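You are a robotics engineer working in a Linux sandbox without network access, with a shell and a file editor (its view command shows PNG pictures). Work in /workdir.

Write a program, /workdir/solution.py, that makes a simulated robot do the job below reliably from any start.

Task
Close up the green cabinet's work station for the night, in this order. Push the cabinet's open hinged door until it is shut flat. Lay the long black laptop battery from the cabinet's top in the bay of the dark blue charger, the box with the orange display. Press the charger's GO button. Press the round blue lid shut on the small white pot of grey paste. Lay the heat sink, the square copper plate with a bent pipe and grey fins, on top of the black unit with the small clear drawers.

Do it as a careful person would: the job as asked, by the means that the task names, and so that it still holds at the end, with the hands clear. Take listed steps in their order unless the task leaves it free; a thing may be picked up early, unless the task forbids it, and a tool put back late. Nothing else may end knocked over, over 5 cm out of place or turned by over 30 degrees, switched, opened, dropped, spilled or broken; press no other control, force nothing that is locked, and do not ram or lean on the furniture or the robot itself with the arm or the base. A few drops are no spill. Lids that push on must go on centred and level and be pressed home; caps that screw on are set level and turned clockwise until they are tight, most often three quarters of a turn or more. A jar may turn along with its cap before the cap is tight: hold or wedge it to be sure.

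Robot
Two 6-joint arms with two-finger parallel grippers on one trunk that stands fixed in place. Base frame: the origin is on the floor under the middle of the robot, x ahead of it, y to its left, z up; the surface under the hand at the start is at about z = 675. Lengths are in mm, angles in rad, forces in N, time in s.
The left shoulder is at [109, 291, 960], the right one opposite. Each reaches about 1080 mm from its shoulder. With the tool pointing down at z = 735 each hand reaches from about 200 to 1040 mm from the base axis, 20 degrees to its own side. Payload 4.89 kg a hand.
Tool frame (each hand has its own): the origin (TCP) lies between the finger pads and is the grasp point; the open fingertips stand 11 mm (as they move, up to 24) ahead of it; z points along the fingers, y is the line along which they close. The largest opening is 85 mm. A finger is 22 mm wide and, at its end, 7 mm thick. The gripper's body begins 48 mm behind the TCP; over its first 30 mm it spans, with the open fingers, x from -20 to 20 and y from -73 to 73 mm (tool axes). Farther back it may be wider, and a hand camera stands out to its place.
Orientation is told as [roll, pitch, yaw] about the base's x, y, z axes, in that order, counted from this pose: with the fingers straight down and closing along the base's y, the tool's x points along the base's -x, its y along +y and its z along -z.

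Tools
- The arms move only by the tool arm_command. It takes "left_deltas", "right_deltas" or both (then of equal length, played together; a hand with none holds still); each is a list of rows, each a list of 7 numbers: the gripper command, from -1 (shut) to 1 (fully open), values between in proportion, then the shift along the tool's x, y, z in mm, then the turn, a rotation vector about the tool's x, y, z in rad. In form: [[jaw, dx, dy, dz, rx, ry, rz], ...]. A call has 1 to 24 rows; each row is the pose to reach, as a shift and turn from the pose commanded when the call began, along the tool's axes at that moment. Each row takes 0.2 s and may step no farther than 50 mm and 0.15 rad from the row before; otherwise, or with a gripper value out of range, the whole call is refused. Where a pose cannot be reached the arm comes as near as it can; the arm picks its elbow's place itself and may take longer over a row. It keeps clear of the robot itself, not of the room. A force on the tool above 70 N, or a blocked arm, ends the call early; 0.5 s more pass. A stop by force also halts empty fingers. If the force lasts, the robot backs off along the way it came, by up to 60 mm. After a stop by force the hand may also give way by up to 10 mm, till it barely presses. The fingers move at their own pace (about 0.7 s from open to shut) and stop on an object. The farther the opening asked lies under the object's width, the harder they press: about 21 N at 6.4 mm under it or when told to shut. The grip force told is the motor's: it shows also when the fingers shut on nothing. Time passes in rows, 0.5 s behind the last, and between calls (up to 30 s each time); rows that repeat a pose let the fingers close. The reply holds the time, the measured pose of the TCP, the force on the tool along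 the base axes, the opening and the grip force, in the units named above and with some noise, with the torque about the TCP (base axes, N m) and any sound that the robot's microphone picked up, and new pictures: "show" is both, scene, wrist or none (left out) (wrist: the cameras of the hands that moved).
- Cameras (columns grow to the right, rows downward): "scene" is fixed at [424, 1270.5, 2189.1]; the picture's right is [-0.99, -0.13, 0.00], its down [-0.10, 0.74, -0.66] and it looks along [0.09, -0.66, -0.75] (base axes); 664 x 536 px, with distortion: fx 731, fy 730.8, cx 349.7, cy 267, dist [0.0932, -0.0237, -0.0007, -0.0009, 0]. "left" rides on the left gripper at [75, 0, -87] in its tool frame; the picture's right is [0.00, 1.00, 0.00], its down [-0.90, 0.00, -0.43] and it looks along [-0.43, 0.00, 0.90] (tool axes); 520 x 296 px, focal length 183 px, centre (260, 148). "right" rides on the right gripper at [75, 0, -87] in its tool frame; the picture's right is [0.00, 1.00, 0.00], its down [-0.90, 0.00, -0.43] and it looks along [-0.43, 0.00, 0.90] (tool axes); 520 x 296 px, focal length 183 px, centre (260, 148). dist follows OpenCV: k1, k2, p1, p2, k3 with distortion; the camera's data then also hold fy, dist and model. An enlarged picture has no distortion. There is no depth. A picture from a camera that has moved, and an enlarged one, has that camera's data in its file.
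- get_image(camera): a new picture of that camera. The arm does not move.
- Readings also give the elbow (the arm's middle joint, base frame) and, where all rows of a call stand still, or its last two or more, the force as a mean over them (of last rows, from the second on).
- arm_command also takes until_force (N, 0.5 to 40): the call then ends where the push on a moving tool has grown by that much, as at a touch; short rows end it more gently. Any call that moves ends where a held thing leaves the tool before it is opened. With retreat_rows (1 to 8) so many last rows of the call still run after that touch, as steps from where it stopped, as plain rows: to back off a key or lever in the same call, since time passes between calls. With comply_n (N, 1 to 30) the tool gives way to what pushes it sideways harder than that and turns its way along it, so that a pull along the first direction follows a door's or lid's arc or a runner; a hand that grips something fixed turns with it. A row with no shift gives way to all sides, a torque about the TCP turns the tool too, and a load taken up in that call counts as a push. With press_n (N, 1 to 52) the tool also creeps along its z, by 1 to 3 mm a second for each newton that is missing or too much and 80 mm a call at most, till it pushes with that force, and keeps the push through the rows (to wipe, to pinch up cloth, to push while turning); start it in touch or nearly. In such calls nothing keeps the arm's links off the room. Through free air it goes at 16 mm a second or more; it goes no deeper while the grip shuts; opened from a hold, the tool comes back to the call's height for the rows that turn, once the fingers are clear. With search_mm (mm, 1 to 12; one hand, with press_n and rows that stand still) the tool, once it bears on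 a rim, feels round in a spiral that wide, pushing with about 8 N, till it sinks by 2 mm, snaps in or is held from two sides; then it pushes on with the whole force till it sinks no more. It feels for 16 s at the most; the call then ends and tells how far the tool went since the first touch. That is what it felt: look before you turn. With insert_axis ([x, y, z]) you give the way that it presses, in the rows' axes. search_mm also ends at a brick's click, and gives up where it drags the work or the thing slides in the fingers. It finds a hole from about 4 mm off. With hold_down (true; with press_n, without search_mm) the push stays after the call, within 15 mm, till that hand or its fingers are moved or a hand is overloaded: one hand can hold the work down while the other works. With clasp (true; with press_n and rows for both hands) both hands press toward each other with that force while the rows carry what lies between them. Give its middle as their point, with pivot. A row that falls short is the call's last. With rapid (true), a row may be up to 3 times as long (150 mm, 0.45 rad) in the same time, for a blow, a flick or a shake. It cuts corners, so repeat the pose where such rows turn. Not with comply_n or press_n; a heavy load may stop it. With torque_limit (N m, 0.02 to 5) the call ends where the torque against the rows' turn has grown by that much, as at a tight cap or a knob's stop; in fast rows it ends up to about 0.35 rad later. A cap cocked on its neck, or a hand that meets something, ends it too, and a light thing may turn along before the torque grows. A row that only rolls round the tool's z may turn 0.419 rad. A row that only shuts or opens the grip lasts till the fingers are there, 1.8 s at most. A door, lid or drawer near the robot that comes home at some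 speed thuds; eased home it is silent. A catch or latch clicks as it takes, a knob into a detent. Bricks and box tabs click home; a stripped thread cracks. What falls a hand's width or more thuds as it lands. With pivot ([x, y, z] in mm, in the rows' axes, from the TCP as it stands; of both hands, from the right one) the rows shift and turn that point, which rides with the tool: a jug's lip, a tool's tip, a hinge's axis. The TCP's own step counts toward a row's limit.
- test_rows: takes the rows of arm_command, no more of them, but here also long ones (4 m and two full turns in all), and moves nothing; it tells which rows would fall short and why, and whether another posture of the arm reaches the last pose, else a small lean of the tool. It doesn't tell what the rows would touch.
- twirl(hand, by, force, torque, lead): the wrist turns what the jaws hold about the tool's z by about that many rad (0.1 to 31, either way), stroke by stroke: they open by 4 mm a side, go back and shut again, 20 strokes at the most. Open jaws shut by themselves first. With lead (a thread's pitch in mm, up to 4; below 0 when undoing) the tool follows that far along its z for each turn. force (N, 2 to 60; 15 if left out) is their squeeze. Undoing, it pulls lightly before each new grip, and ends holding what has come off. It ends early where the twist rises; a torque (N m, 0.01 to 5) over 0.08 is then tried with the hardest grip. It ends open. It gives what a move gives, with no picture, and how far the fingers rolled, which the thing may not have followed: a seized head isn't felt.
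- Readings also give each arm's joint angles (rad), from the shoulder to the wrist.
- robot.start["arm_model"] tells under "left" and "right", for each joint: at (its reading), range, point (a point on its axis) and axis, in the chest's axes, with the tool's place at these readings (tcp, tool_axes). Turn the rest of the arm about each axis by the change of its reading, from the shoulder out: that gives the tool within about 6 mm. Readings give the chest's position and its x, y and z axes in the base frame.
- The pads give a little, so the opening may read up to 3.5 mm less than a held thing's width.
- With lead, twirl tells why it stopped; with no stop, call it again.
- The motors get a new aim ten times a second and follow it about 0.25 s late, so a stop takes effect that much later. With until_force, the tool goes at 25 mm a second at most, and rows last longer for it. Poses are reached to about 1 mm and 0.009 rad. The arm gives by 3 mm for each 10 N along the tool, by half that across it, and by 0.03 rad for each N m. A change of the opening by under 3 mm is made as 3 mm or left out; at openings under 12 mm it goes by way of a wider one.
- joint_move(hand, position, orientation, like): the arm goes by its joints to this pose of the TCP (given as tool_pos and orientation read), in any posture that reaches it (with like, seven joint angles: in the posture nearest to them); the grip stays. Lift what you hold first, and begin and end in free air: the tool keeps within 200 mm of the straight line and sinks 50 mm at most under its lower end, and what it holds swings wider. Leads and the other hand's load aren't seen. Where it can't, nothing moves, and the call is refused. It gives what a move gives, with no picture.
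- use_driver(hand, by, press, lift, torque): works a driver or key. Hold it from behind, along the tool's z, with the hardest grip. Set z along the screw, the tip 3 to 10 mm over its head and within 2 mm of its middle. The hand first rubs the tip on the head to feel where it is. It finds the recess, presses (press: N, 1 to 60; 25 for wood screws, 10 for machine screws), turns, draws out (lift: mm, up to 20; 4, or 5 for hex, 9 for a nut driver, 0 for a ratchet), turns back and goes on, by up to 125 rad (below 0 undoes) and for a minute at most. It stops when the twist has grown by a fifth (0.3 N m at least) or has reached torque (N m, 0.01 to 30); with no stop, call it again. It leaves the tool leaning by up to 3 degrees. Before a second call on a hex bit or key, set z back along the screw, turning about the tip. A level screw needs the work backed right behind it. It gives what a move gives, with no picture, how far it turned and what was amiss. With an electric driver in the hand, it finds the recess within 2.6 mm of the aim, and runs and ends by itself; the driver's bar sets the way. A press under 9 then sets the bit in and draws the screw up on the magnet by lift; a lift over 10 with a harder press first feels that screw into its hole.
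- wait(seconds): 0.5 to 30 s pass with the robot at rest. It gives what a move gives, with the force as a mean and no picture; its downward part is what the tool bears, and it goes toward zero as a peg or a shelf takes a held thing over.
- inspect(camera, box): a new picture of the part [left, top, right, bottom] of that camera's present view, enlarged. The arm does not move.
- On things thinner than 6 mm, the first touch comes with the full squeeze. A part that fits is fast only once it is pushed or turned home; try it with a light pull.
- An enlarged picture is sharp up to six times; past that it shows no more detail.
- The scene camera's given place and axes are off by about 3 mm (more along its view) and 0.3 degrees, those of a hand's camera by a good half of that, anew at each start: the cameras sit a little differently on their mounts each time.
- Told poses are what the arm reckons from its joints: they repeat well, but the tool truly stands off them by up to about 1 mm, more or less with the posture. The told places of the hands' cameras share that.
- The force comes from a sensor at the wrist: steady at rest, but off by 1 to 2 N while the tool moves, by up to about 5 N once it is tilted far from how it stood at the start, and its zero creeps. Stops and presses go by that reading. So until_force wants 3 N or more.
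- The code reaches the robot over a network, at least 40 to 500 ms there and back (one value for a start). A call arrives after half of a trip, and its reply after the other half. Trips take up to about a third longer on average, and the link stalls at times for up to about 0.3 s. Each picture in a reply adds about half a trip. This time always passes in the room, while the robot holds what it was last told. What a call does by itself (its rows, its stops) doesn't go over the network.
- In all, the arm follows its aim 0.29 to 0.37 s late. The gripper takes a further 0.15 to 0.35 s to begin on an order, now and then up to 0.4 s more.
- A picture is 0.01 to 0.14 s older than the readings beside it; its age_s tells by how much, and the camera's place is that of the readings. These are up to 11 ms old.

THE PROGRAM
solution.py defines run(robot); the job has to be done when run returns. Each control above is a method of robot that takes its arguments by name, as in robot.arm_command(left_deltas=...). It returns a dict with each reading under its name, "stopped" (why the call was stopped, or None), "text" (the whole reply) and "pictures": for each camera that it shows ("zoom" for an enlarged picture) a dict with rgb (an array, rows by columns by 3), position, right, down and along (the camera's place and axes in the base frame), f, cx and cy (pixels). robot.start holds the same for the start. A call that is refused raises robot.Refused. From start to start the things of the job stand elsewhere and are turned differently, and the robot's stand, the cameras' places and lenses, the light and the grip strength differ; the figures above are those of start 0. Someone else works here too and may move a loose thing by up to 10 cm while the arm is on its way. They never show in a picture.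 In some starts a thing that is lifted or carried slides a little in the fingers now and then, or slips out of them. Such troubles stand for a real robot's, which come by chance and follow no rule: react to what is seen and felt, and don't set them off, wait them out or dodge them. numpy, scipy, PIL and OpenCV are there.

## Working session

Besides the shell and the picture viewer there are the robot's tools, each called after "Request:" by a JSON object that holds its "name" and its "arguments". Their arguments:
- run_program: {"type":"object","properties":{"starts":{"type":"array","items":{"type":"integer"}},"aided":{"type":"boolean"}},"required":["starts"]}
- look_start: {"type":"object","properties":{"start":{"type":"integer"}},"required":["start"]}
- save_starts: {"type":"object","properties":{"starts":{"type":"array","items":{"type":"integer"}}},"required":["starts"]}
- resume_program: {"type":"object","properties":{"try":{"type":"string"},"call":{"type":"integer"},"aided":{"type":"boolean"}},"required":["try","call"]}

Start 0 reads:
time: 0.0
left_tool_pos: [515.3, 448.9, 1159.7]
left_orientation: [0.0, 0.0, 0.0]
left_contact_force: [0.0, 0.0, 0.0]
left_moment: [0.0, 0.0, 0.0]
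left_width: 85.2
left_gripper_force: 0.1
left_joint angles: [-0.361, -0.131, 0.0, 1.649, 1.518, 1.571, -0.361]
left_elbow: [11.0, 393.9, 1380.8]
right_tool_pos: [473.9, -22.3, 1135.0]
right_orientation: [0.0, 0.0, 0.0]
right_contact_force: [0.0, 0.0, 0.0]
right_moment: [0.0, 0.0, 0.0]
right_width: 85.2
right_gripper_force: 0.1
right_joint angles: [0.531, 0.155, 0.0, 1.422, 1.578, 1.571, 0.531]
right_elbow: [113.3, -381.2, 1380.1]
chest position: [0.2, 0.0, 959.9]
chest axes: [[1.0, -0.0002, 0.0], [0.0002, 1.0, 0.0], [0.0, 0.0, 1.0]]
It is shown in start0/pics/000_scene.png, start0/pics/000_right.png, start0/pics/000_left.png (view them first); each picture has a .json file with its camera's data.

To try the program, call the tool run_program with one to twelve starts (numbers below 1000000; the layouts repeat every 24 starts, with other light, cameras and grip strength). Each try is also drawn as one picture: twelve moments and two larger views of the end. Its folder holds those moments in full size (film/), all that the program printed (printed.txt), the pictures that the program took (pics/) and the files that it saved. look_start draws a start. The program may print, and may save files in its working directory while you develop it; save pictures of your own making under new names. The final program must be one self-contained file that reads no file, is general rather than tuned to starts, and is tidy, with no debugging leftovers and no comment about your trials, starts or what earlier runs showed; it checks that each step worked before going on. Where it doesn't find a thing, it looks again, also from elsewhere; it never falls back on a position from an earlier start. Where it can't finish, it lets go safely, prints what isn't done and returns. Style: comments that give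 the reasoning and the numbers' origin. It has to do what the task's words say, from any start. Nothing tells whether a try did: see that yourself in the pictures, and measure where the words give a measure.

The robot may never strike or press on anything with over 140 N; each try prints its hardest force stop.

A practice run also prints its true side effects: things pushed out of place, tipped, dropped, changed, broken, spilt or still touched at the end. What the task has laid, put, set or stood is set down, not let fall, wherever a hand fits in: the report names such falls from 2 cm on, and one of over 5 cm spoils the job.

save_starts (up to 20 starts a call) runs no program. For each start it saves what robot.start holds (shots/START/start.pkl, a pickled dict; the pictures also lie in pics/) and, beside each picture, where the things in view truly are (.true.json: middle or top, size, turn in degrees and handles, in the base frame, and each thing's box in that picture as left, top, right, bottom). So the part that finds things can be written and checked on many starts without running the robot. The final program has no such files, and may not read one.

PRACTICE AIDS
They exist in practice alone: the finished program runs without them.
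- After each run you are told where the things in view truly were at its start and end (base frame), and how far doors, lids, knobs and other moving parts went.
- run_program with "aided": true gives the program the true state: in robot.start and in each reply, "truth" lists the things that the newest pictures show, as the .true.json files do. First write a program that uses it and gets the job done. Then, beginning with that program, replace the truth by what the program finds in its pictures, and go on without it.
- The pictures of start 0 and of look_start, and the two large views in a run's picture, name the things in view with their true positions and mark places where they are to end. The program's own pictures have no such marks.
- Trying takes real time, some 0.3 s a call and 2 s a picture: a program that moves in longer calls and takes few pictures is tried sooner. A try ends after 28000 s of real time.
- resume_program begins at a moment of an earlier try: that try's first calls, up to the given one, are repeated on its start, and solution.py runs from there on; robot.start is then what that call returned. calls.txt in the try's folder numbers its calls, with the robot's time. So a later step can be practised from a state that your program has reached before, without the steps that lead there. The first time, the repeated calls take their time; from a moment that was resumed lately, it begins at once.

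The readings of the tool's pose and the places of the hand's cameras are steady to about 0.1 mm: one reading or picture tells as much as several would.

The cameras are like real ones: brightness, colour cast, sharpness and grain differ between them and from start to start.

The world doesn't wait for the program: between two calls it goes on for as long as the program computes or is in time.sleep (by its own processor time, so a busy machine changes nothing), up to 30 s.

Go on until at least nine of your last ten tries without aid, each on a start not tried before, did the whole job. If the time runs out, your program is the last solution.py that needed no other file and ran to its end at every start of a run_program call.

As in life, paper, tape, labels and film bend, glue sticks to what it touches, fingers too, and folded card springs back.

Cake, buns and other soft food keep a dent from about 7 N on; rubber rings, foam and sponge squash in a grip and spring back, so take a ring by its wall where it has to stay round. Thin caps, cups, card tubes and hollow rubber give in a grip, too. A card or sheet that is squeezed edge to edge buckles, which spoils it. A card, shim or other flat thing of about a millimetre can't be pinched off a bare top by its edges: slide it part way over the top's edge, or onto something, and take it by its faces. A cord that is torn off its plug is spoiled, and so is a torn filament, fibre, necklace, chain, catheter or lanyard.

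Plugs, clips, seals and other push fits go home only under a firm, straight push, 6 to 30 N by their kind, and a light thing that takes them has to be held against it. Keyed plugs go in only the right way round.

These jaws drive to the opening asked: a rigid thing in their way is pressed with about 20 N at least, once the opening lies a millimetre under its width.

```bash
cd /workdir; ls -laR . | head -50; cat start0/pics/*.json; nproc; free -g; python3 -c "import numpy, scipy, cv2, PIL; print(numpy.__version__, scipy.__version__, cv2.__version__, PIL.__version__)"; pip list 2>/dev/null
```

```text
.:
total 16
drwxr-xr-x  4 agent agent 4096 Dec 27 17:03 .
drwxr-xr-x 22 root  root  4096 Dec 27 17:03 ..
drwxr-xr-x  2 agent agent 4096 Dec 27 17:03 pics
drwxr-xr-x  3 agent agent 4096 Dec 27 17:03 start0

./pics:
total 8
drwxr-xr-x 2 agent agent 4096 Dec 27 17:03 .
drwxr-xr-x 4 agent agent 4096 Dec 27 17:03 ..

./start0:
total 12
drwxr-xr-x 3 agent agent 4096 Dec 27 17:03 .
drwxr-xr-x 4 agent agent 4096 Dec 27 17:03 ..
drwxr-xr-x 2 agent agent 4096 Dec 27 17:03 pics

./start0/pics:
total 936
drwxr-xr-x 2 agent agent   4096 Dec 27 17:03 .
drwxr-xr-x 3 agent agent   4096 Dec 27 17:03 ..
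-rw-r--r-- 1 agent agent    193 Jan  1  1970 000_left.json
-rw-r--r-- 1 agent agent 206971 Jan  1  1970 000_left.png
-rw-r--r-- 1 agent agent    191 Jan  1  1970 000_right.json
-rw-r--r-- 1 agent agent 233483 Jan  1  1970 000_right.png
-rw-r--r-- 1 agent agent    277 Jan  1  1970 000_scene.json
-rw-r--r-- 1 agent agent 488316 Jan  1  1970 000_scene.png
{"position": [441.5, 448.9, 1247.4], "right": [-0.0011, 1.0, 0.0001], "down": [0.9031, 0.0009, 0.4293], "along": [0.4293, 0.0006, -0.9031], "f": 183.2, "cx": 260.0, "cy": 148.0, "age_s": 0.054}{"position": [399.5, -23.1, 1222.6], "right": [-0.0008, 1.0, 0.0002], "down": [0.903, 0.0006, 0.4295], "along": [0.4295, 0.0005, -0.903], "f": 183.2, "cx": 260.0, "cy": 148.0, "age_s": 0.049}{"position": [424.0, 1270.5, 2189.1], "right": [-0.9914, -0.1308, 0.0], "down": [-0.0982, 0.7443, -0.6606], "along": [0.0864, -0.655, -0.7507], "f": 731.0, "cx": 349.7, "cy": 267.0, "fy": 730.8, "dist": [0.0932, -0.0237, -0.0007, -0.0009, 0], "model": "radial", "age_s": 0.103}2
               total        used        free      shared  buff/cache   available
Mem:               3           0           3           0           0           3
Swap:              0           0           0
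2.3.5 1.16.1 4.12.0 12.3.0
```

View /workdir/start0/pics/000_scene.png

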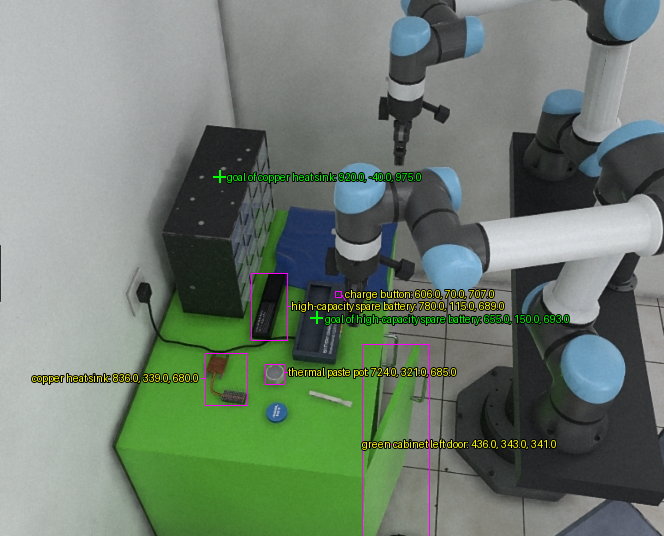

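View /workdir/start0/pics/000_right.png

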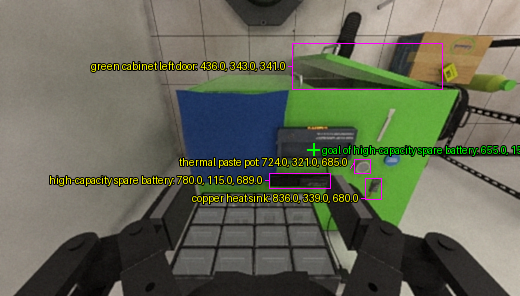

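View /workdir/start0/pics/000_left.png

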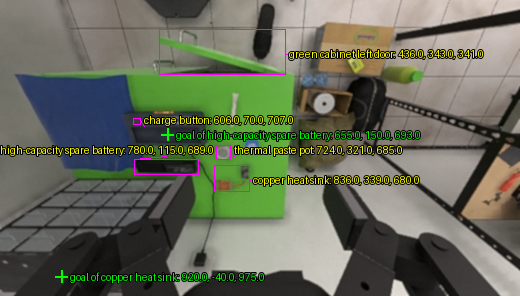

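Request:
{"name": "save_starts", "arguments": {"starts": [0,1,2,3,4,5,6,7,8,9,10,11,12,13,14,15,16,17,18,19]}}

```text
shots/0: start.pkl, pics/000_scene.true.json, pics/000_right.true.json, pics/000_left.true.json
shots/1: start.pkl, pics/000_scene.true.json, pics/000_right.true.json, pics/000_left.true.json
shots/2: start.pkl, pics/000_scene.true.json, pics/000_right.true.json, pics/000_left.true.json
shots/3: start.pkl, pics/000_scene.true.json, pics/000_right.true.json, pics/000_left.true.json
shots/4: start.pkl, pics/000_scene.true.json, pics/000_right.true.json, pics/000_left.true.json
shots/5: start.pkl, pics/000_scene.true.json, pics/000_right.true.json, pics/000_left.true.json
shots/6: start.pkl, pics/000_scene.true.json, pics/000_right.true.json, pics/000_left.true.json
shots/7: start.pkl, pics/000_scene.true.json, pics/000_right.true.json, pics/000_left.true.json
shots/8: start.pkl, pics/000_scene.true.json, pics/000_right.true.json, pics/000_left.true.json
shots/9: start.pkl, pics/000_scene.true.json, pics/000_right.true.json, pics/000_left.true.json
shots/10: start.pkl, pics/000_scene.true.json, pics/000_right.true.json, pics/000_left.true.json
shots/11: start.pkl, pics/000_scene.true.json, pics/000_right.true.json, pics/000_left.true.json
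shots/12: start.pkl, pics/000_scene.true.json, pics/000_right.true.json, pics/000_left.true.json
shots/13: start.pkl, pics/000_scene.true.json, pics/000_right.true.json, pics/000_left.true.json
shots/14: start.pkl, pics/000_scene.true.json, pics/000_right.true.json, pics/000_left.true.json
shots/15: start.pkl, pics/000_scene.true.json, pics/000_right.true.json, pics/000_left.true.json
shots/16: start.pkl, pics/000_scene.true.json, pics/000_right.true.json, pics/000_left.true.json
shots/17: start.pkl, pics/000_scene.true.json, pics/000_right.true.json, pics/000_left.true.json
shots/18: start.pkl, pics/000_scene.true.json, pics/000_right.true.json, pics/000_left.true.json
shots/19: start.pkl, pics/000_scene.true.json, pics/000_right.true.json, pics/000_left.true.json
```

Request:
{"name": "save_starts", "arguments": {"starts": [20,21,22,23,24,25,26,27,28,29,30,31,32,33,34,35,36,37,38,39]}}

```text
shots/20: start.pkl, pics/000_scene.true.json, pics/000_right.true.json, pics/000_left.true.json
shots/21: start.pkl, pics/000_scene.true.json, pics/000_right.true.json, pics/000_left.true.json
shots/22: start.pkl, pics/000_scene.true.json, pics/000_right.true.json, pics/000_left.true.json
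shots/23: start.pkl, pics/000_scene.true.json, pics/000_right.true.json, pics/000_left.true.json
shots/24: start.pkl, pics/000_scene.true.json, pics/000_right.true.json, pics/000_left.true.json
shots/25: start.pkl, pics/000_scene.true.json, pics/000_right.true.json, pics/000_left.true.json
shots/26: start.pkl, pics/000_scene.true.json, pics/000_right.true.json, pics/000_left.true.json
shots/27: start.pkl, pics/000_scene.true.json, pics/000_right.true.json, pics/000_left.true.json
shots/28: start.pkl, pics/000_scene.true.json, pics/000_right.true.json, pics/000_left.true.json
shots/29: start.pkl, pics/000_scene.true.json, pics/000_right.true.json, pics/000_left.true.json
shots/30: start.pkl, pics/000_scene.true.json, pics/000_right.true.json, pics/000_left.true.json
shots/31: start.pkl, pics/000_scene.true.json, pics/000_right.true.json, pics/000_left.true.json
shots/32: start.pkl, pics/000_scene.true.json, pics/000_right.true.json, pics/000_left.true.json
shots/33: start.pkl, pics/000_scene.true.json, pics/000_right.true.json, pics/000_left.true.json
shots/34: start.pkl, pics/000_scene.true.json, pics/000_right.true.json, pics/000_left.true.json
shots/35: start.pkl, pics/000_scene.true.json, pics/000_right.true.json, pics/000_left.true.json
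shots/36: start.pkl, pics/000_scene.true.json, pics/000_right.true.json, pics/000_left.true.json
shots/37: start.pkl, pics/000_scene.true.json, pics/000_right.true.json, pics/000_left.true.json
shots/38: start.pkl, pics/000_scene.true.json, pics/000_right.true.json, pics/000_left.true.json
shots/39: start.pkl, pics/000_scene.true.json, pics/000_right.true.json, pics/000_left.true.json
```

```bash
cd /workdir; ls shots/0 shots/0/pics; cat shots/0/pics/000_scene.true.json; echo; cat shots/0/pics/000_left.true.json; echo; python3 -c "
import pickle
d=pickle.load(open('shots/0/start.pkl','rb'))
for k,v in d.items():
    if k=='pictures':
        for c,p in v.items(): print(c,{a:(b.shape if a=='rgb' else b) for a,b in p.items()})
    else: print(k,repr(v))
"
```

```text
shots/0:
pics
start.pkl

shots/0/pics:
000_left.json
000_left.png
000_left.true.json
000_right.json
000_right.png
000_right.true.json
000_scene.json
000_scene.png
000_scene.true.json
{"time_s": 0.0, "things": [{"name": "green cabinet left door", "centre": [436.0, 343.0, 341.0], "handles": [[357.0, 211.0, 530.0]], "moves": "turns", "axis": [0.0, 0.0, -1.0], "pivot": [477.0, 527.0, 0.0], "now": 15.0, "shut_open": [0.0, 100.0], "box": [362, 344, 429, 547]}, {"name": "high-capacity spare battery", "centre": [780.0, 115.0, 689.0], "size": [208.0, 50.0, 19.0], "yaw": -91.0, "tilt": 8, "foot_top_z": [675.0, 702.0], "box": [251, 273, 287, 340]}, {"name": "battery charger bay", "top": [655.0, 150.0, 693.0], "size": [212.0, 54.0], "yaw": -90.0}, {"name": "charge button", "centre": [606.0, 70.0, 707.0], "handles": [[606.0, 70.0, 709.0]], "moves": "slides", "axis": [0.0, 0.0, -1.0], "now": -0.0, "shut_open": [0.0, 2.0], "box": [335, 291, 341, 297]}, {"name": "thermal paste pot", "centre": [724.0, 321.0, 685.0], "size":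 [44.0, 44.0, 20.0], "yaw": -137.0, "tilt": 0, "foot_top_z": [675.0, 695.0], "box": [265, 364, 284, 384]}, {"name": "copper heat sink", "centre": [836.0, 339.0, 680.0], "size": [130.0, 115.0, 12.0], "yaw": 88.0, "tilt": 0, "foot_top_z": [674.0, 686.0], "box": [205, 353, 247, 405]}, {"name": "small parts cabinet top", "top": [920.0, -40.0, 975.0], "size": [388.0, 148.0], "yaw": -90.0}]}
{"time_s": 0.0, "things": [{"name": "green cabinet left door", "centre": [436.0, 343.0, 341.0], "handles": [[357.0, 211.0, 530.0]], "moves": "turns", "axis": [0.0, 0.0, -1.0], "pivot": [477.0, 527.0, 0.0], "now": 15.0, "shut_open": [0.0, 100.0], "box": [159, 29, 285, 74]}, {"name": "high-capacity spare battery", "centre": [780.0, 115.0, 689.0], "size": [208.0, 50.0, 19.0], "yaw": -91.0, "tilt": 8, "foot_top_z": [675.0, 702.0], "box": [134, 159, 198, 174]}, {"name": "battery charger bay", "top": [655.0, 150.0, 693.0], "size": [212.0, 54.0], "yaw": -90.0}, {"name": "charge button", "centre": [606.0, 70.0, 707.0], "handles": [[606.0, 70.0, 709.0]], "moves": "slides", "axis": [0.0, 0.0, -1.0], "now": -0.0, "shut_open": [0.0, 2.0], "box": [133, 118, 140, 124]}, {"name": "thermal paste pot", "centre": [724.0, 321.0, 685.0], "size": [44.0, 44.0, 20.0], "yaw": -137.0, "tilt": 0, "foot_top_z": [675.0, 695.0], "box": [216, 145, 230, 159]}, {"name": "copper heat sink", "centre": [836.0, 339.0, 680.0], "size": [130.0, 115.0, 12.0], "yaw": 88.0, "tilt": 0, "foot_top_z": [674.0, 686.0], "box": [214, 165, 249, 191]}, {"name": "small parts cabinet top", "top": [920.0, -40.0, 975.0], "size": [388.0, 148.0], "yaw": -90.0}]}
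stopped None
text 'time: 0.0\nleft_tool_pos: [515.3, 448.9, 1159.7]\nleft_orientation: [0.0, 0.0, 0.0]\nleft_contact_force: [0.0, 0.0, 0.0]\nleft_moment: [0.0, 0.0, 0.0]\nleft_width: 85.2\nleft_gripper_force: 0.1\nleft_joint angles: [-0.361, -0.131, 0.0, 1.649, 1.518, 1.571, -0.361]\nleft_elbow: [11.0, 393.9, 1380.8]\nright_tool_pos: [473.9, -22.3, 1135.0]\nright_orientation: [0.0, 0.0, 0.0]\nright_contact_force: [0.0, 0.0, 0.0]\nright_moment: [0.0, 0.0, 0.0]\nright_width: 85.2\nright_gripper_force: 0.1\nright_joint angles: [0.531, 0.155, 0.0, 1.422, 1.578, 1.571, 0.531]\nright_elbow: [113.3, -381.2, 1380.1]\nchest position: [0.2, 0.0, 959.9]\nchest axes: [[1.0, -0.0002, 0.0], [0.0002, 1.0, 0.0], [0.0, 0.0, 1.0]]'
time 0.0
left_tool_pos [515.3, 448.9, 1159.7]
left_orientation [0.0, 0.0, 0.0]
left_contact_force [0.0, 0.0, 0.0]
left_moment [0.0, 0.0, 0.0]
left_width 85.2
left_gripper_force 0.1
left_joint angles [-0.361, -0.131, 0.0, 1.649, 1.518, 1.571, -0.361]
left_elbow [11.0, 393.9, 1380.8]
right_tool_pos [473.9, -22.3, 1135.0]
right_orientation [0.0, 0.0, 0.0]
right_contact_force [0.0, 0.0, 0.0]
right_moment [0.0, 0.0, 0.0]
right_width 85.2
right_gripper_force 0.1
right_joint angles [0.531, 0.155, 0.0, 1.422, 1.578, 1.571, 0.531]
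right_elbow [113.3, -381.2, 1380.1]
chest position [0.2, 0.0, 959.9]
chest axes [[1.0, -0.0002, 0.0], [0.0002, 1.0, 0.0], [0.0, 0.0, 1.0]]
scene {'position': array([ 424. , 1270.5, 2189.1]), 'right': array([-0.9914, -0.1308,  0.    ]), 'down': array([-0.0982,  0.7443, -0.6606]), 'along': array([ 0.0864, -0.655 , -0.7507]), 'f': 731.0, 'cx': 349.7, 'cy': 267.0, 'fy': 730.8, 'dist': array([ 0.0932, -0.0237, -0.0007, -0.0009,  0.    ]), 'model': 'radial', 'age_s': 0.103, 'rgb': (536, 664, 3)}
right {'position': array([ 399.5,  -23.1, 1222.6]), 'right': array([-8.e-04,  1.e+00,  2.e-04]), 'down': array([9.030e-01, 6.000e-04, 4.295e-01]), 'along': array([ 4.295e-01,  5.000e-04, -9.030e-01]), 'f': 183.2, 'cx': 260.0, 'cy': 148.0, 'age_s': 0.049, 'rgb': (296, 520, 3)}
left {'position': array([ 441.5,  448.9, 1247.4]), 'right': array([-1.1e-03,  1.0e+00,  1.0e-04]), 'down': array([9.031e-01, 9.000e-04, 4.293e-01]), 'along': array([ 4.293e-01,  6.000e-04, -9.031e-01]), 'f': 183.2, 'cx': 260.0, 'cy': 148.0, 'age_s': 0.054, 'rgb': (296, 520, 3)}
arm_model {'left': {'at': [-0.36181, -0.13107, 0.0, 1.64969, 1.51844, 1.57097, -0.36163], 'range': [[-2.96706, 2.96706], [-1.65806, 1.95477], [0.0, 0.0], [0.03491, 2.86234], [-1.15192, 4.76475], [-2.96706, 2.96706], [-3.05433, 3.05433]], 'point': [[60.0, 420.0, 0.0], [108.8, 290.9, 0.0], [108.8, 290.9, 0.0], [10.5, 393.8, 421.4], [376.6, 532.3, 441.8], [421.6, 413.6, 441.8], [515.1, 449.0, 341.8]], 'axis': [[0.0, 0.0, -1.0], [-0.3539, 0.9353, 0.0], [0.0, 0.0, 0.0], [-0.3539, 0.9353, 0.0], [0.3539, -0.9353, 0.0], [0.9353, 0.3539, 0.0], [0.0001, -0.0002, 1.0]], 'slides': [False, False, False, False, False, False, False], 'tcp': [515.1, 449.0, 199.8], 'tool_axes': [[-1.0, -0.0002, 0.0001], [-0.0002, 1.0, 0.0002], [-0.0001, 0.0002, -1.0]]}, 'right':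 {'at': [0.53006, 0.15603, 0.0, 1.42209, 1.5783, 1.57062, 0.53006], 'range': [[-2.96706, 2.96706], [-1.65806, 1.95477], [0.0, 0.0], [0.03491, 2.86234], [-1.15192, 4.76475], [-2.96706, 2.96706], [-3.05433, 3.05433]], 'point': [[60.0, -420.0, 0.0], [-9.8, -300.9, 0.0], [-9.8, -300.9, 0.0], [113.5, -380.6, 419.8], [451.7, -182.4, 417.0], [387.5, -72.8, 417.0], [473.8, -22.2, 317.0]], 'axis': [[0.0, 0.0, 1.0], [-0.5056, 0.8628, 0.0], [0.0, 0.0, 0.0], [-0.5056, 0.8628, 0.0], [0.5056, -0.8628, 0.0], [-0.8628, -0.5056, -0.0003], [0.0001, 0.0003, -1.0]], 'slides': [False, False, False, False, False, False, False], 'tcp': [473.8, -22.2, 175.0], 'tool_axes': [[-1.0, 0.0, -0.0001], [0.0, 1.0, 0.0003], [0.0001, 0.0003, -1.0]]}}
```

```bash
cd /workdir; mkdir -p dev; cat > dev/summ.py <<'E'
import json,pickle,glob
for s in range(40):
    T={}
    for c in ['scene','left','right']:
        for t in json.load(open(f'shots/{s}/pics/000_{c}.true.json'))['things']:
            T.setdefault(t['name'],t)
    d=pickle.load(open(f'shots/{s}/start.pkl','rb'))
    print('==',s,'L',d['left_tool_pos'],'R',d['right_tool_pos'],'cam',d['pictures']['scene']['position'],d['chest position'], d['pictures']['left']['f'])
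    for n,t in T.items():
        print('   ',n[:24],{k:v for k,v in t.items() if k not in('name','box','moves','axis','shut_open')})
E
python3 dev/summ.py | head -210 | sed 's/\.0//g'
```

```text
== 0 L [515.3, 448.9, 1159.7] R [473.9, -22.3, 1135] cam [ 424.  1270.5 2189.1] [0.2, 0, 959.9] 183.2
    green cabinet left door {'centre': [436, 343, 341], 'handles': [[357, 211, 530]], 'pivot': [477, 527, 0], 'now': 15}
    high-capacity spare batt {'centre': [780, 115, 689], 'size': [208, 50, 19], 'yaw': -91, 'tilt': 8, 'foot_top_z': [675, 702]}
    battery charger bay {'top': [655, 150, 693], 'size': [212, 54], 'yaw': -90}
    charge button {'centre': [606, 70, 707], 'handles': [[606, 70, 709]], 'now': -0}
    thermal paste pot {'centre': [724, 321, 685], 'size': [44, 44, 20], 'yaw': -137, 'tilt': 0, 'foot_top_z': [675, 695]}
    copper heat sink {'centre': [836, 339, 680], 'size': [130, 115, 12], 'yaw': 88, 'tilt': 0, 'foot_top_z': [674, 686]}
    small parts cabinet top {'top': [920, -40, 975], 'size': [388, 148], 'yaw': -90}
== 1 L [533.4, 266.2, 1166.2] R [468.9, -72.9, 1192] cam [ 191.   834.2 1323.9] [-0, -0.1, 959.9] 183.2
    green cabinet left door {'centre': [436, 243, 341], 'handles': [[357, 111, 530]], 'pivot': [477, 427, 0], 'now': 15}
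    high-capacity spare batt {'centre': [811, -3, 686], 'size': [208, 50, 19], 'yaw': 91, 'tilt': 4, 'foot_top_z': [675, 698]}
    battery charger bay {'top': [655, 50, 693], 'size': [212, 54], 'yaw': -90}
    charge button {'centre': [606, -30, 707], 'handles': [[606, -30, 709]], 'now': -0}
    thermal paste pot {'centre': [731, 222, 685], 'size': [44, 44, 20], 'yaw': -101, 'tilt': 0, 'foot_top_z': [675, 695]}
    copper heat sink {'centre': [950, 260, 680], 'size': [130, 115, 12], 'yaw': 21, 'tilt': 0, 'foot_top_z': [674, 686]}
    small parts cabinet top {'top': [920, -140, 975], 'size': [388, 148], 'yaw': -90}
== 2 L [531, 546.6, 1202.8] R [388, 6.9, 1207.3] cam [ -37.2  735.3 1494.9] [-0, -0.1, 959.9] 183.2
    green cabinet left door {'centre': [436, 393, 341], 'handles': [[357, 261, 530]], 'pivot': [477, 577, 0], 'now': 15}
    high-capacity spare batt {'centre': [797, 183, 684], 'size': [208, 50, 19], 'yaw': -114, 'tilt': 0, 'foot_top_z': [675, 694]}
    battery charger bay {'top': [654, 200, 693], 'size': [212, 54], 'yaw': -90}
    charge button {'centre': [606, 120, 707], 'handles': [[606, 120, 709]], 'now': -0}
    thermal paste pot {'centre': [521, 322, 685], 'size': [44, 44, 20], 'yaw': -140, 'tilt': 0, 'foot_top_z': [675, 695]}
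    copper heat sink {'centre': [834, 413, 680], 'size': [130, 115, 12], 'yaw': -168, 'tilt': 0, 'foot_top_z': [674, 686]}
    small parts cabinet top {'top': [920, 10, 975], 'size': [388, 148], 'yaw': -90}
== 3 L [470.2, 462.4, 1178.5] R [385.8, -42.3, 1246.2] cam [  61.4 1142.5 1640.4] [-0, 0.1, 960] 183.2
    green cabinet left door {'centre': [436, 343, 341], 'handles': [[357, 211, 530]], 'pivot': [477, 527, 0], 'now': 15}
    high-capacity spare batt {'centre': [813, 87, 687], 'size': [208, 50, 19], 'yaw': -90, 'tilt': 5, 'foot_top_z': [675, 698]}
    battery charger bay {'top': [655, 150, 693], 'size': [212, 54], 'yaw': -90}
    charge button {'centre': [606, 70, 707], 'handles': [[606, 70, 709]], 'now': -0}
    thermal paste pot {'centre': [733, 311, 685], 'size': [44, 44, 20], 'yaw': 73, 'tilt': 0, 'foot_top_z': [675, 695]}
    copper heat sink {'centre': [872, 367, 680], 'size': [130, 115, 12], 'yaw': -89, 'tilt': 0, 'foot_top_z': [674, 686]}
    small parts cabinet top {'top': [920, -40, 975], 'size': [388, 148], 'yaw': -90}
== 4 L [460.4, 318.9, 1258.7] R [451.6, -145.8, 1227.6] cam [ 458.8  868.1 1396. ] [-0.1, 0, 959.9] 183.2
    green cabinet left door {'centre': [436, 243, 341], 'handles': [[357, 111, 530]], 'pivot': [477, 427, 0], 'now': 15}
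    high-capacity spare batt {'centre': [797, 33, 684], 'size': [208, 50, 19], 'yaw': -114, 'tilt': 0, 'foot_top_z': [675, 694]}
    battery charger bay {'top': [654, 50, 693], 'size': [212, 54], 'yaw': -90}
    charge button {'centre': [606, -30, 707], 'handles': [[606, -30, 709]], 'now': -0}
    thermal paste pot {'centre': [719, 228, 685], 'size': [44, 44, 20], 'yaw': -47, 'tilt': 0, 'foot_top_z': [675, 695]}
    copper heat sink {'centre': [962, 266, 680], 'size': [130, 115, 12], 'yaw': -59, 'tilt': 0, 'foot_top_z': [674, 686]}
    small parts cabinet top {'top': [920, -140, 975], 'size': [388, 148], 'yaw': -90}
== 5 L [419.2, 371.5, 1262.4] R [379.9, -79.2, 1220.7] cam [ -28.5  769.5 1343.7] [-0, 0, 960.1] 183.2
    green cabinet left door {'centre': [436, 293, 341], 'handles': [[357, 161, 530]], 'pivot': [477, 477, 0], 'now': 15}
    high-capacity spare batt {'centre': [797, 83, 684], 'size': [208, 50, 19], 'yaw': -114, 'tilt': 0, 'foot_top_z': [675, 694]}
    battery charger bay {'top': [654, 100, 693], 'size': [212, 54], 'yaw': -90}
    charge button {'centre': [606, 20, 707], 'handles': [[606, 20, 709]], 'now': -0}
    thermal paste pot {'centre': [682, 265, 685], 'size': [44, 44, 20], 'yaw': 17, 'tilt': 0, 'foot_top_z': [675, 695]}
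    copper heat sink {'centre': [859, 327, 680], 'size': [130, 115, 12], 'yaw': -74, 'tilt': 0, 'foot_top_z': [674, 686]}
    small parts cabinet top {'top': [920, -90, 975], 'size': [388, 148], 'yaw': -90}
== 6 L [529.4, 346.8, 1166.7] R [381.1, -71.8, 1241.9] cam [ 420.   955.2 1396.2] [0, -0.1, 960] 183.2
    green cabinet left door {'centre': [436, 343, 341], 'handles': [[357, 211, 530]], 'pivot': [477, 527, 0], 'now': 15}
    high-capacity spare batt {'centre': [786, 120, 687], 'size': [208, 50, 19], 'yaw': 71, 'tilt': 1, 'foot_top_z': [675, 699]}
    battery charger bay {'top': [655, 150, 693], 'size': [212, 54], 'yaw': -90}
    charge button {'centre': [606, 70, 707], 'handles': [[606, 70, 709]], 'now': -0}
    thermal paste pot {'centre': [700, 350, 685], 'size': [44, 44, 20], 'yaw': -90, 'tilt': 0, 'foot_top_z': [675, 695]}
    copper heat sink {'centre': [967, 365, 680], 'size': [130, 115, 12], 'yaw': -106, 'tilt': 0, 'foot_top_z': [674, 686]}
    small parts cabinet top {'top': [920, -40, 975], 'size': [388, 148], 'yaw': -90}
== 7 L [427.6, 362, 1238.6] R [469.6, -65.1, 1188.8] cam [ 415.8 1261.1 2179.3] [0.1, 0, 960] 183.2
    green cabinet left door {'centre': [436, 343, 341], 'handles': [[357, 211, 530]], 'pivot': [477, 527, 0], 'now': 15}
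    high-capacity spare batt {'centre': [828, 189, 684], 'size': [208, 50, 19], 'yaw': -174, 'tilt': 0, 'foot_top_z': [675, 694]}
    battery charger bay {'top': [655, 150, 693], 'size': [212, 54], 'yaw': -90}
    charge button {'centre': [606, 70, 707], 'handles': [[606, 70, 709]], 'now': -0}
    thermal paste pot {'centre': [536, 290, 685], 'size': [44, 44, 20], 'yaw': -101, 'tilt': 0, 'foot_top_z': [675, 695]}
    copper heat sink {'centre': [836, 341, 680], 'size': [130, 115, 12], 'yaw': -90, 'tilt': 0, 'foot_top_z': [674, 686]}
    small parts cabinet top {'top': [920, -40, 975], 'size': [388, 148], 'yaw': -90}
== 8 L [486.2, 280.3, 1205.3] R [379.1, -81.7, 1221.6] cam [ 394.1  711.  1560.2] [-0.1, 0.1, 959.9] 183.2
    green cabinet left door {'centre': [436, 243, 341], 'handles': [[357, 111, 530]], 'pivot': [477, 427, 0], 'now': 15}
    high-capacity spare batt {'centre': [803, 39, 688], 'size': [208, 50, 19], 'yaw': -85, 'tilt': 2, 'foot_top_z': [675, 701]}
    battery charger bay {'top': [655, 50, 693], 'size': [212, 54], 'yaw': -90}
    charge button {'centre': [606, -30, 707], 'handles': [[606, -30, 709]], 'now': -0}
    thermal paste pot {'centre': [751, 219, 685], 'size': [44, 44, 20], 'yaw': -177, 'tilt': 0, 'foot_top_z': [675, 695]}
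    copper heat sink {'centre': [954, 262, 680], 'size': [130, 115, 12], 'yaw': -15, 'tilt': 0, 'foot_top_z': [674, 686]}
    small parts cabinet top {'top': [920, -140, 975], 'size': [388, 148], 'yaw': -90}
== 9 L [578.6, 308.8, 1185.2] R [535.4, -165.4, 1182.6] cam [ 640.6  612.2 1651.9] [-0.1, 0.1, 960.2] 183.2
    green cabinet left door {'centre': [436, 243, 341], 'handles': [[357, 111, 530]], 'pivot': [477, 427, 0], 'now': 15}
    high-capacity spare batt {'centre': [797, 33, 684], 'size': [208, 50, 19], 'yaw': -114, 'tilt': 0, 'foot_top_z': [675, 694]}
    battery charger bay {'top': [654, 50, 693], 'size': [212, 54], 'yaw': -90}
    charge button {'centre': [606, -30, 707], 'handles': [[606, -30, 709]], 'now': -0}
    thermal paste pot {'centre': [700, 250, 685], 'size': [44, 44, 20], 'yaw': -90, 'tilt': 0, 'foot_top_z': [675, 695]}
    copper heat sink {'centre': [958, 253, 680], 'size': [130, 115, 12], 'yaw': 169, 'tilt': 0, 'foot_top_z': [674, 686]}
    small parts cabinet top {'top': [920, -140, 975], 'size': [388, 148], 'yaw': -90}
== 10 L [451.8, 330.2, 1255.8] R [371.8, -111.9, 1254.3] cam [ 798.8  600.1 1640. ] [0.1, 0.1, 959.9] 183.2
    green cabinet left door {'centre': [436, 243, 341], 'handles': [[357, 111, 530]], 'pivot': [477, 427, 0], 'now': 15}
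    high-capacity spare batt {'centre': [880, 98, 684], 'size': [208, 50, 19], 'yaw': 6, 'tilt': 0, 'foot_top_z': [675, 694]}
    battery charger bay {'top': [655, 50, 693], 'size': [212, 54], 'yaw': -90}
    charge button {'centre': [606, -30, 707], 'handles': [[606, -30, 709]], 'now': -0}
    thermal paste pot {'centre': [520, 186, 685], 'size': [44, 44, 20], 'yaw': 60, 'tilt': 0, 'foot_top_z': [675, 695]}
    copper heat sink {'centre': [968, 261, 680], 'size': [130, 115, 12], 'yaw': -68, 'tilt': 0, 'foot_top_z': [674, 686]}
    small parts cabinet top {'top': [920, -140, 975], 'size': [388, 148], 'yaw': -90}
== 11 L [540.4, 490.2, 1165.7] R [387, -28.1, 1245.7] cam [  28.5  786.2 1460. ] [-0, -0, 960.1] 183.2
    green cabinet left door {'centre': [436, 343, 341], 'handles': [[357, 211, 530]], 'pivot': [477, 527, 0], 'now': 15}
    high-capacity spare batt {'centre': [779, 116, 687], 'size': [208, 50, 19], 'yaw': -96, 'tilt': 1, 'foot_top_z': [675, 699]}
    battery charger bay {'top': [655, 150, 693], 'size': [212, 54], 'yaw': -90}
    charge button {'centre': [606, 70, 707], 'handles': [[606, 70, 709]], 'now': -0}
    thermal paste pot {'centre': [685, 318, 685], 'size': [44, 44, 20], 'yaw': -53, 'tilt': 0, 'foot_top_z': [675, 695]}
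    copper heat sink {'centre': [912, 371, 680], 'size': [130, 115, 12], 'yaw': -100, 'tilt': 0, 'foot_top_z': [674, 686]}
    small parts cabinet top {'top': [920, -40, 975], 'size': [388, 148], 'yaw': -90}
== 12 L [426.7, 363.4, 1196.4] R [384.2, -54.7, 1249.7] cam [ 358.  1007.8 1788.7] [0.1, 0.1, 959.9] 183.2
    green cabinet left door {'centre': [436, 293, 341], 'handles': [[357, 161, 530]], 'pivot': [477, 477, 0], 'now': 15}
    high-capacity spare batt {'centre': [944, 141, 684], 'size': [208, 50, 19], 'yaw': -5, 'tilt': 0, 'foot_top_z': [675, 694]}
    battery charger bay {'top': [655, 100, 693], 'size': [212, 54], 'yaw': -90}
    charge button {'centre': [606, 20, 707], 'handles': [[606, 20, 709]], 'now': -0}
    thermal paste pot {'centre': [700, 300, 685], 'size': [44, 44, 20], 'yaw': -90, 'tilt': 0, 'foot_top_z': [675, 695]}
    copper heat sink {'centre': [842, 308, 680], 'size': [130, 115, 12], 'yaw': 8, 'tilt': 0, 'foot_top_z': [674, 686]}
    small parts cabinet top {'top': [920, -90, 975], 'size': [388, 148], 'yaw': -90}
== 13 L [409.3, 383.3, 1256.4] R [383.7, -60.1, 1208.2] cam [ 376.3  926.3 1443.2] [0.1, -0.1, 959.9] 183.2
    green cabinet left door {'centre': [436, 343, 341], 'handles': [[357, 211, 530]], 'pivot': [477, 527, 0], 'now': 15}
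    high-capacity spare batt {'centre': [797, 133, 684], 'size': [208, 50, 19], 'yaw': -114, 'tilt': 0, 'foot_top_z': [675, 694]}
    battery charger bay {'top': [654, 150, 693], 'size': [212, 54], 'yaw': -90}
    charge button {'centre': [606, 70, 707], 'handles': [[606, 70, 709]], 'now': -0}
    thermal paste pot {'centre': [705, 314, 685], 'size': [44, 44, 20], 'yaw': 102, 'tilt': 0, 'foot_top_z': [675, 695]}
    copper heat sink {'centre': [830, 352, 680], 'size': [130, 115, 12], 'yaw': -155, 'tilt': 0, 'foot_top_z': [674, 686]}
    small parts cabinet top {'top': [920, -40, 975], 'size': [388, 148], 'yaw': -90}
== 14 L [524.9, 430.8, 1191.6] R [469.1, -70.4, 1177.3] cam [ 123.  1618.1 1688.7] [0.1, -0.2, 959.9] 183.2
    green cabinet left door {'centre': [436, 343, 341], 'handles': [[357, 211, 530]], 'pivot': [477, 527, 0], 'now': 15}
    high-capacity spare batt {'centre': [782, 99, 687], 'size': [208, 50, 19], 'yaw': -84, 'tilt': 1, 'foot_top_z': [675, 699]}
    battery charger bay {'top': [655, 150, 693], 'size': [212, 54], 'yaw': -90}
    charge button {'centre': [606, 70, 707], 'handles': [[606, 70, 709]], 'now': -0}
    thermal paste pot {'centre': [683, 324, 685], 'size': [44, 44, 20], 'yaw': 19, 'tilt': 0, 'foot_top_z': [675, 695]}
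    copper heat sink {'centre': [841, 365, 680], 'size': [130, 115, 12], 'yaw': -171, 'tilt': 0, 'foot_top_z': [674, 686]}
    small parts cabinet top {'top': [920, -40, 975], 'size': [388, 148], 'yaw': -90}
== 15 L [502.4, 411.3, 1158.6] R [386.9, -30, 1208.1] cam [ 389.9  956.7 1381.2] [0.2, 0, 960.1] 183.2
    green cabinet left door {'centre': [436, 343, 341], 'handles': [[357, 211, 530]], 'pivot': [477, 527, 0], 'now': 15}
    high-capacity spare batt {'centre': [763, 96, 687], 'size': [208, 50, 19], 'yaw': 90, 'tilt': 1, 'foot_top_z': [675, 699]}
    battery charger bay {'top': [655, 150, 693], 'size': [212, 54], 'yaw': -90}
    charge button {'centre': [606, 70, 707], 'handles': [[606, 70, 709]], 'now': -0}
    thermal paste pot {'centre': [805, 348, 685], 'size': [44, 44, 20], 'yaw': 111, 'tilt': 0, 'foot_top_z': [675, 695]}
    copper heat sink {'centre': [971, 364, 680], 'size': [130, 115, 12], 'yaw': -56, 'tilt': 0, 'foot_top_z': [674, 686]}
    small parts cabinet top {'top': [920, -40, 975], 'size': [388, 148], 'yaw': -90}
== 16 L [521.1, 508.9, 1204.2] R [472, -50.3, 1178.6] cam [ 324.7  866.4 1565.3] [-0.2, -0.1, 960] 183.2
    green cabinet left door {'centre': [436, 393, 341], 'handles': [[357, 261, 530]], 'pivot': [477, 577, 0], 'now': 15}
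    high-capacity spare batt {'centre': [797, 183, 684], 'size': [208, 50, 19], 'yaw': -114, 'tilt': 0, 'foot_top_z': [675, 694]}
    battery charger bay {'top': [654, 200, 693], 'size': [212, 54], 'yaw': -90}
    charge button {'centre': [606, 120, 707], 'handles': [[606, 120, 709]], 'now': -0}
    thermal paste pot {'centre': [699, 377, 685], 'size': [44, 44, 20], 'yaw': -53, 'tilt': 0, 'foot_top_z': [675, 695]}
    copper heat sink {'centre': [830, 413, 680], 'size': [130, 115, 12], 'yaw': -91, 'tilt': 0, 'foot_top_z': [674, 686]}
== 17 L [572.6, 426.4, 1199.5] R [388.3, -6.2, 1258] cam [  48.5  828.7 1394.1] [-0, -0.1, 960] 183.2
    green cabinet left door {'centre': [436, 343, 341], 'handles': [[357, 211, 530]], 'pivot': [477, 527, 0], 'now': 15}
    high-capacity spare batt {'centre': [788, 107, 687], 'size': [208, 50, 19], 'yaw': 101, 'tilt': 1, 'foot_top_z': [675, 699]}
    battery charger bay {'top': [655, 150, 693], 'size': [212, 54], 'yaw': -90}
    charge button {'centre': [606, 70, 707], 'handles': [[606, 70, 709]], 'now': -0}
    thermal paste pot {'centre': [737, 321, 685], 'size': [44, 44, 20], 'yaw': -140, 'tilt': 0, 'foot_top_z': [675, 695]}
    copper heat sink {'centre': [909, 362, 680], 'size': [130, 115, 12], 'yaw': -146, 'tilt': 0, 'foot_top_z': [674, 686]}
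    small parts cabinet top {'top': [920, -40, 975], 'size': [388, 148], 'yaw': -90}
== 18 L [479.3, 290.3, 1164.5] R [534.9, -165.6, 1167.1] cam [ 402.4  726.5 1573.4] [-0.1, 0, 960] 183.2
    green cabinet left door {'centre': [436, 243, 341], 'handles': [[357, 111, 530]], 'pivot': [477, 427, 0], 'now': 15}
    high-capacity spare batt {'centre': [763, 52, 689], 'size': [208, 50, 19], 'yaw': -72, 'tilt': 3, 'foot_top_z': [675, 704]}
    battery charger bay {'top': [655, 50, 693], 'size': [212, 54], 'yaw': -90}
    charge button {'centre': [606, -30, 707], 'handles': [[606, -30, 709]], 'now': -0}
    thermal paste pot {'centre': [521, 159, 685], 'size': [44, 44, 20], 'yaw': -93, 'tilt': 0, 'foot_top_z': [675, 695]}
    copper heat sink {'centre': [921, 269, 680], 'size': [130, 115, 12], 'yaw': -49, 'tilt': 0, 'foot_top_z': [674, 686]}
    small parts cabinet top {'top': [920, -140, 975], 'size': [388, 148], 'yaw': -90}
== 19 L [617.5, 374.2, 1161.4] R [384.9, -49.7, 1226.4] cam [ -10.9  785.9 1337.4] [-0.1, 0, 960.1] 183.2
    green cabinet left door {'centre': [436, 293, 341], 'handles': [[357, 161, 530]], 'pivot': [477, 477, 0], 'now': 15}
    high-capacity spare batt {'centre': [797, 83, 684], 'size': [208, 50, 19], 'yaw': -114, 'tilt': 0, 'foot_top_z': [675, 694]}
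    battery charger bay {'top': [654, 100, 693], 'size': [212, 54], 'yaw': -90}
    charge button {'centre': [606, 20, 707], 'handles': [[606, 20, 709]], 'now': -0}
    thermal paste pot {'centre': [508, 221, 685], 'size': [44, 44, 20], 'yaw': -44, 'tilt': 0, 'foot_top_z': [675, 695]}
    copper heat sink {'centre': [823, 326, 680], 'size': [130, 115, 12], 'yaw': -19, 'tilt': 0, 'foot_top_z': [674, 686]}
    small parts cabinet top {'top': [920, -90, 975], 'size': [388, 148], 'yaw': -90}
== 20 L [436.2, 352.3, 1237.4] R [385.6, -45, 1212.6] cam [ 335.2  866.5 1933. ] [0.1, 0.2, 959.8] 183.2
    green cabinet left door {'centre': [436, 293, 341], 'handles': [[357, 161, 530]], 'pivot': [477, 477, 0], 'now': 15}
    high-capacity spare batt {'centre': [751, 33, 687], 'size': [208, 50, 19], 'yaw': 83, 'tilt': 2, 'foot_top_z': [675, 700]}
    battery charger bay {'top': [655, 100, 693], 'size': [212, 54], 'yaw': -90}
    charge button {'centre': [606, 20, 707], 'handles': [[606, 20, 709]], 'now': -0}
    thermal paste pot {'centre': [690, 257, 685], 'size': [44, 44, 20], 'yaw': -87, 'tilt': 0, 'foot_top_z': [675, 695]}
    copper heat sink {'centre': [948, 326, 680], 'size': [130, 115, 12], 'yaw': -54, 'tilt': 0, 'foot_top_z': [674, 686]}
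    small parts cabinet top {'top': [920, -90, 975], 'size': [388, 148], 'yaw': -90}
== 21 L [509.6, 387.2, 1223.5] R [382.6, -65.8, 1246.2] cam [ 377.3  801.5 1537. ] [-0, -0.1, 960.1] 183.2
    green cabinet left door {'centre': [436, 293, 341], 'handles': [[357, 161, 530]], 'pivot': [477, 477, 0], 'now': 15}
    high-capacity spare batt {'centre': [794, 32, 687], 'size': [208, 50, 19], 'yaw': -78, 'tilt': 4, 'foot_top_z': [675, 699]}
    battery charger bay {'top': [655, 100, 693], 'size': [212, 54], 'yaw': -90}
    charge button {'centre': [606, 20, 707], 'handles': [[606, 20, 709]], 'now': -0}
    thermal paste pot {'centre': [728, 264, 685], 'size': [44, 44, 20], 'yaw': 157, 'tilt': 0, 'foot_top_z': [675, 695]}
    copper heat sink {'centre': [836, 291, 680], 'size': [130, 115, 12], 'yaw': -90, 'tilt': 0, 'foot_top_z': [674, 686]}
    small parts cabinet top {'top': [920, -90, 975], 'size': [388, 148], 'yaw': -90}
== 22 L [480.7, 289.2, 1245.3] R [472.5, -40.9, 1172.2] cam [ 433.5  918.4 1396. ] [-0.1, -0, 959.9] 183.2
    green cabinet left door {'centre': [436, 293, 341], 'handles': [[357, 161, 530]], 'pivot': [477, 477, 0], 'now': 15}
    high-capacity spare batt {'centre': [802, 60, 686], 'size': [208, 50, 19], 'yaw': 97, 'tilt': 1, 'foot_top_z': [675, 697]}
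    battery charger bay {'top': [655, 100, 693], 'size': [212, 54], 'yaw': -90}
    charge button {'centre': [606, 20, 707], 'handles': [[606, 20, 709]], 'now': -0}
    thermal paste pot {'centre': [593, 260, 685], 'size': [44, 44, 20], 'yaw': 180, 'tilt': 0, 'foot_top_z': [675, 695]}
    copper heat sink {'centre': [809, 299, 680], 'size': [130, 115, 12], 'yaw': -76, 'tilt': 0, 'foot_top_z': [674, 686]}
    small parts cabinet top {'top': [920, -90, 975], 'size': [388, 148], 'yaw': -90}
== 23 L [486, 279.2, 1243.8] R [528.5, -187.7, 1170.5] cam [  37.9  738.8 1385.3] [-0.1, 0.1, 959.9] 183.2
    green cabinet left door {'centre': [436, 243, 341], 'handles': [[357, 111, 530]], 'pivot': [477, 427, 0], 'now': 15}
    high-capacity spare batt {'centre': [797, 33, 684], 'size': [208, 50, 19], 'yaw': -114, 'tilt': 0, 'foot_top_z': [675, 694]}
    battery charger bay {'top': [654, 50, 693], 'size': [212, 54], 'yaw': -90}
    charge button {'centre': [606, -30, 707], 'handles': [[606, -30, 709]], 'now': -0}
    thermal paste pot {'centre': [532, 151, 685], 'size': [44, 44, 20], 'yaw': 39, 'tilt': 0, 'foot_top_z': [675, 695]}
    copper heat sink {'centre': [888, 267, 680], 'size': [130, 115, 12], 'yaw': -118, 'tilt': 0, 'foot_top_z': [674, 686]}
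    small parts cabinet top {'top': [920, -140, 975], 'size': [388, 148], 'yaw': -90}
== 24 L [465.6, 413.5, 1194.2] R [387.5, -24.8, 1253.2] cam [  79.4 1009.1 1763.9] [-0, 0, 959.9] 183.2
    green cabinet left door {'centre': [436, 343, 341], 'handles': [[357, 211, 530]], 'pivot': [477, 527, 0], 'now': 15}
    high-capacity spare batt {'centre': [780, 115, 689], 'size': [208, 50, 19], 'yaw': -91, 'tilt': 8, 'foot_top_z': [675, 702]}
    battery charger bay {'top': [655, 150, 693], 'size': [212, 54], 'yaw': -90}
    charge button {'centre': [606, 70, 707], 'handles': [[606, 70, 709]], 'now': -0}
    thermal paste pot {'centre': [724, 321, 685], 'size': [44, 44, 20], 'yaw': -137, 'tilt': 0, 'foot_top_z': [675, 695]}
    copper heat sink {'centre': [836, 339, 680], 'size': [130, 115, 12], 'yaw': 88, 'tilt': 0, 'foot_top_z': [674, 686]}
    small parts cabinet top {'top': [920, -40, 975], 'size': [388, 148], 'yaw': -90}
== 25 L [588.2, 313.2, 1170.4] R [447.6, -156.5, 1242.8] cam [ 346.2  991.3 1773.1] [0, -0, 960] 183.2
    green cabinet left door {'centre': [436, 243, 341], 'handles': [[357, 111, 530]], 'pivot': [477, 427, 0], 'now': 15}
    high-capacity spare batt {'centre': [811, -3, 686], 'size': [208, 50, 19], 'yaw': 91, 'tilt': 4, 'foot_top_z': [675, 698]}
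    battery charger bay {'top': [655, 50, 693], 'size': [212, 54], 'yaw': -90}
    charge button {'centre': [606, -30, 707], 'handles': [[606, -30, 709]], 'now': -0}
    thermal paste pot {'centre': [731, 222, 685], 'size': [44, 44, 20], 'yaw': -101, 'tilt': 0, 'foot_top_z': [675, 695]}
    copper heat sink {'centre': [950, 260, 680], 'size': [130, 115, 12], 'yaw': 21, 'tilt': 0, 'foot_top_z': [674, 686]}
    small parts cabinet top {'top': [920, -140, 975], 'size': [388, 148], 'yaw': -90}
== 26 L [462.4, 524, 1216.7] R [387.3, -22.6, 1220.2] cam [  -5.1  881.2 1358.6] [0.1, -0, 960] 183.2
    green cabinet left door {'centre': [436, 393, 341], 'handles': [[357, 261, 530]], 'pivot': [477, 577, 0], 'now': 15}
    high-capacity spare batt {'centre': [797, 183, 684], 'size': [208, 50, 19], 'yaw': -114, 'tilt': 0, 'foot_top_z': [675, 694]}
```

```bash
cd /workdir; python3 -c "
import cv2,numpy as np
for k in range(2):
    ims=[cv2.resize(cv2.imread(f'shots/{s}/pics/000_scene.png'),(498,402)) for s in range(12*k,12*k+12)]
    for i,im in enumerate(ims): cv2.putText(im,str(12*k+i),(5,25),0,0.9,(0,0,255),2)
    cv2.imwrite(f'dev/m{k}.png',np.vstack([np.hstack(ims[4*r:4*r+4]) for r in range(3)]))
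"
```

```text
(no output)
```

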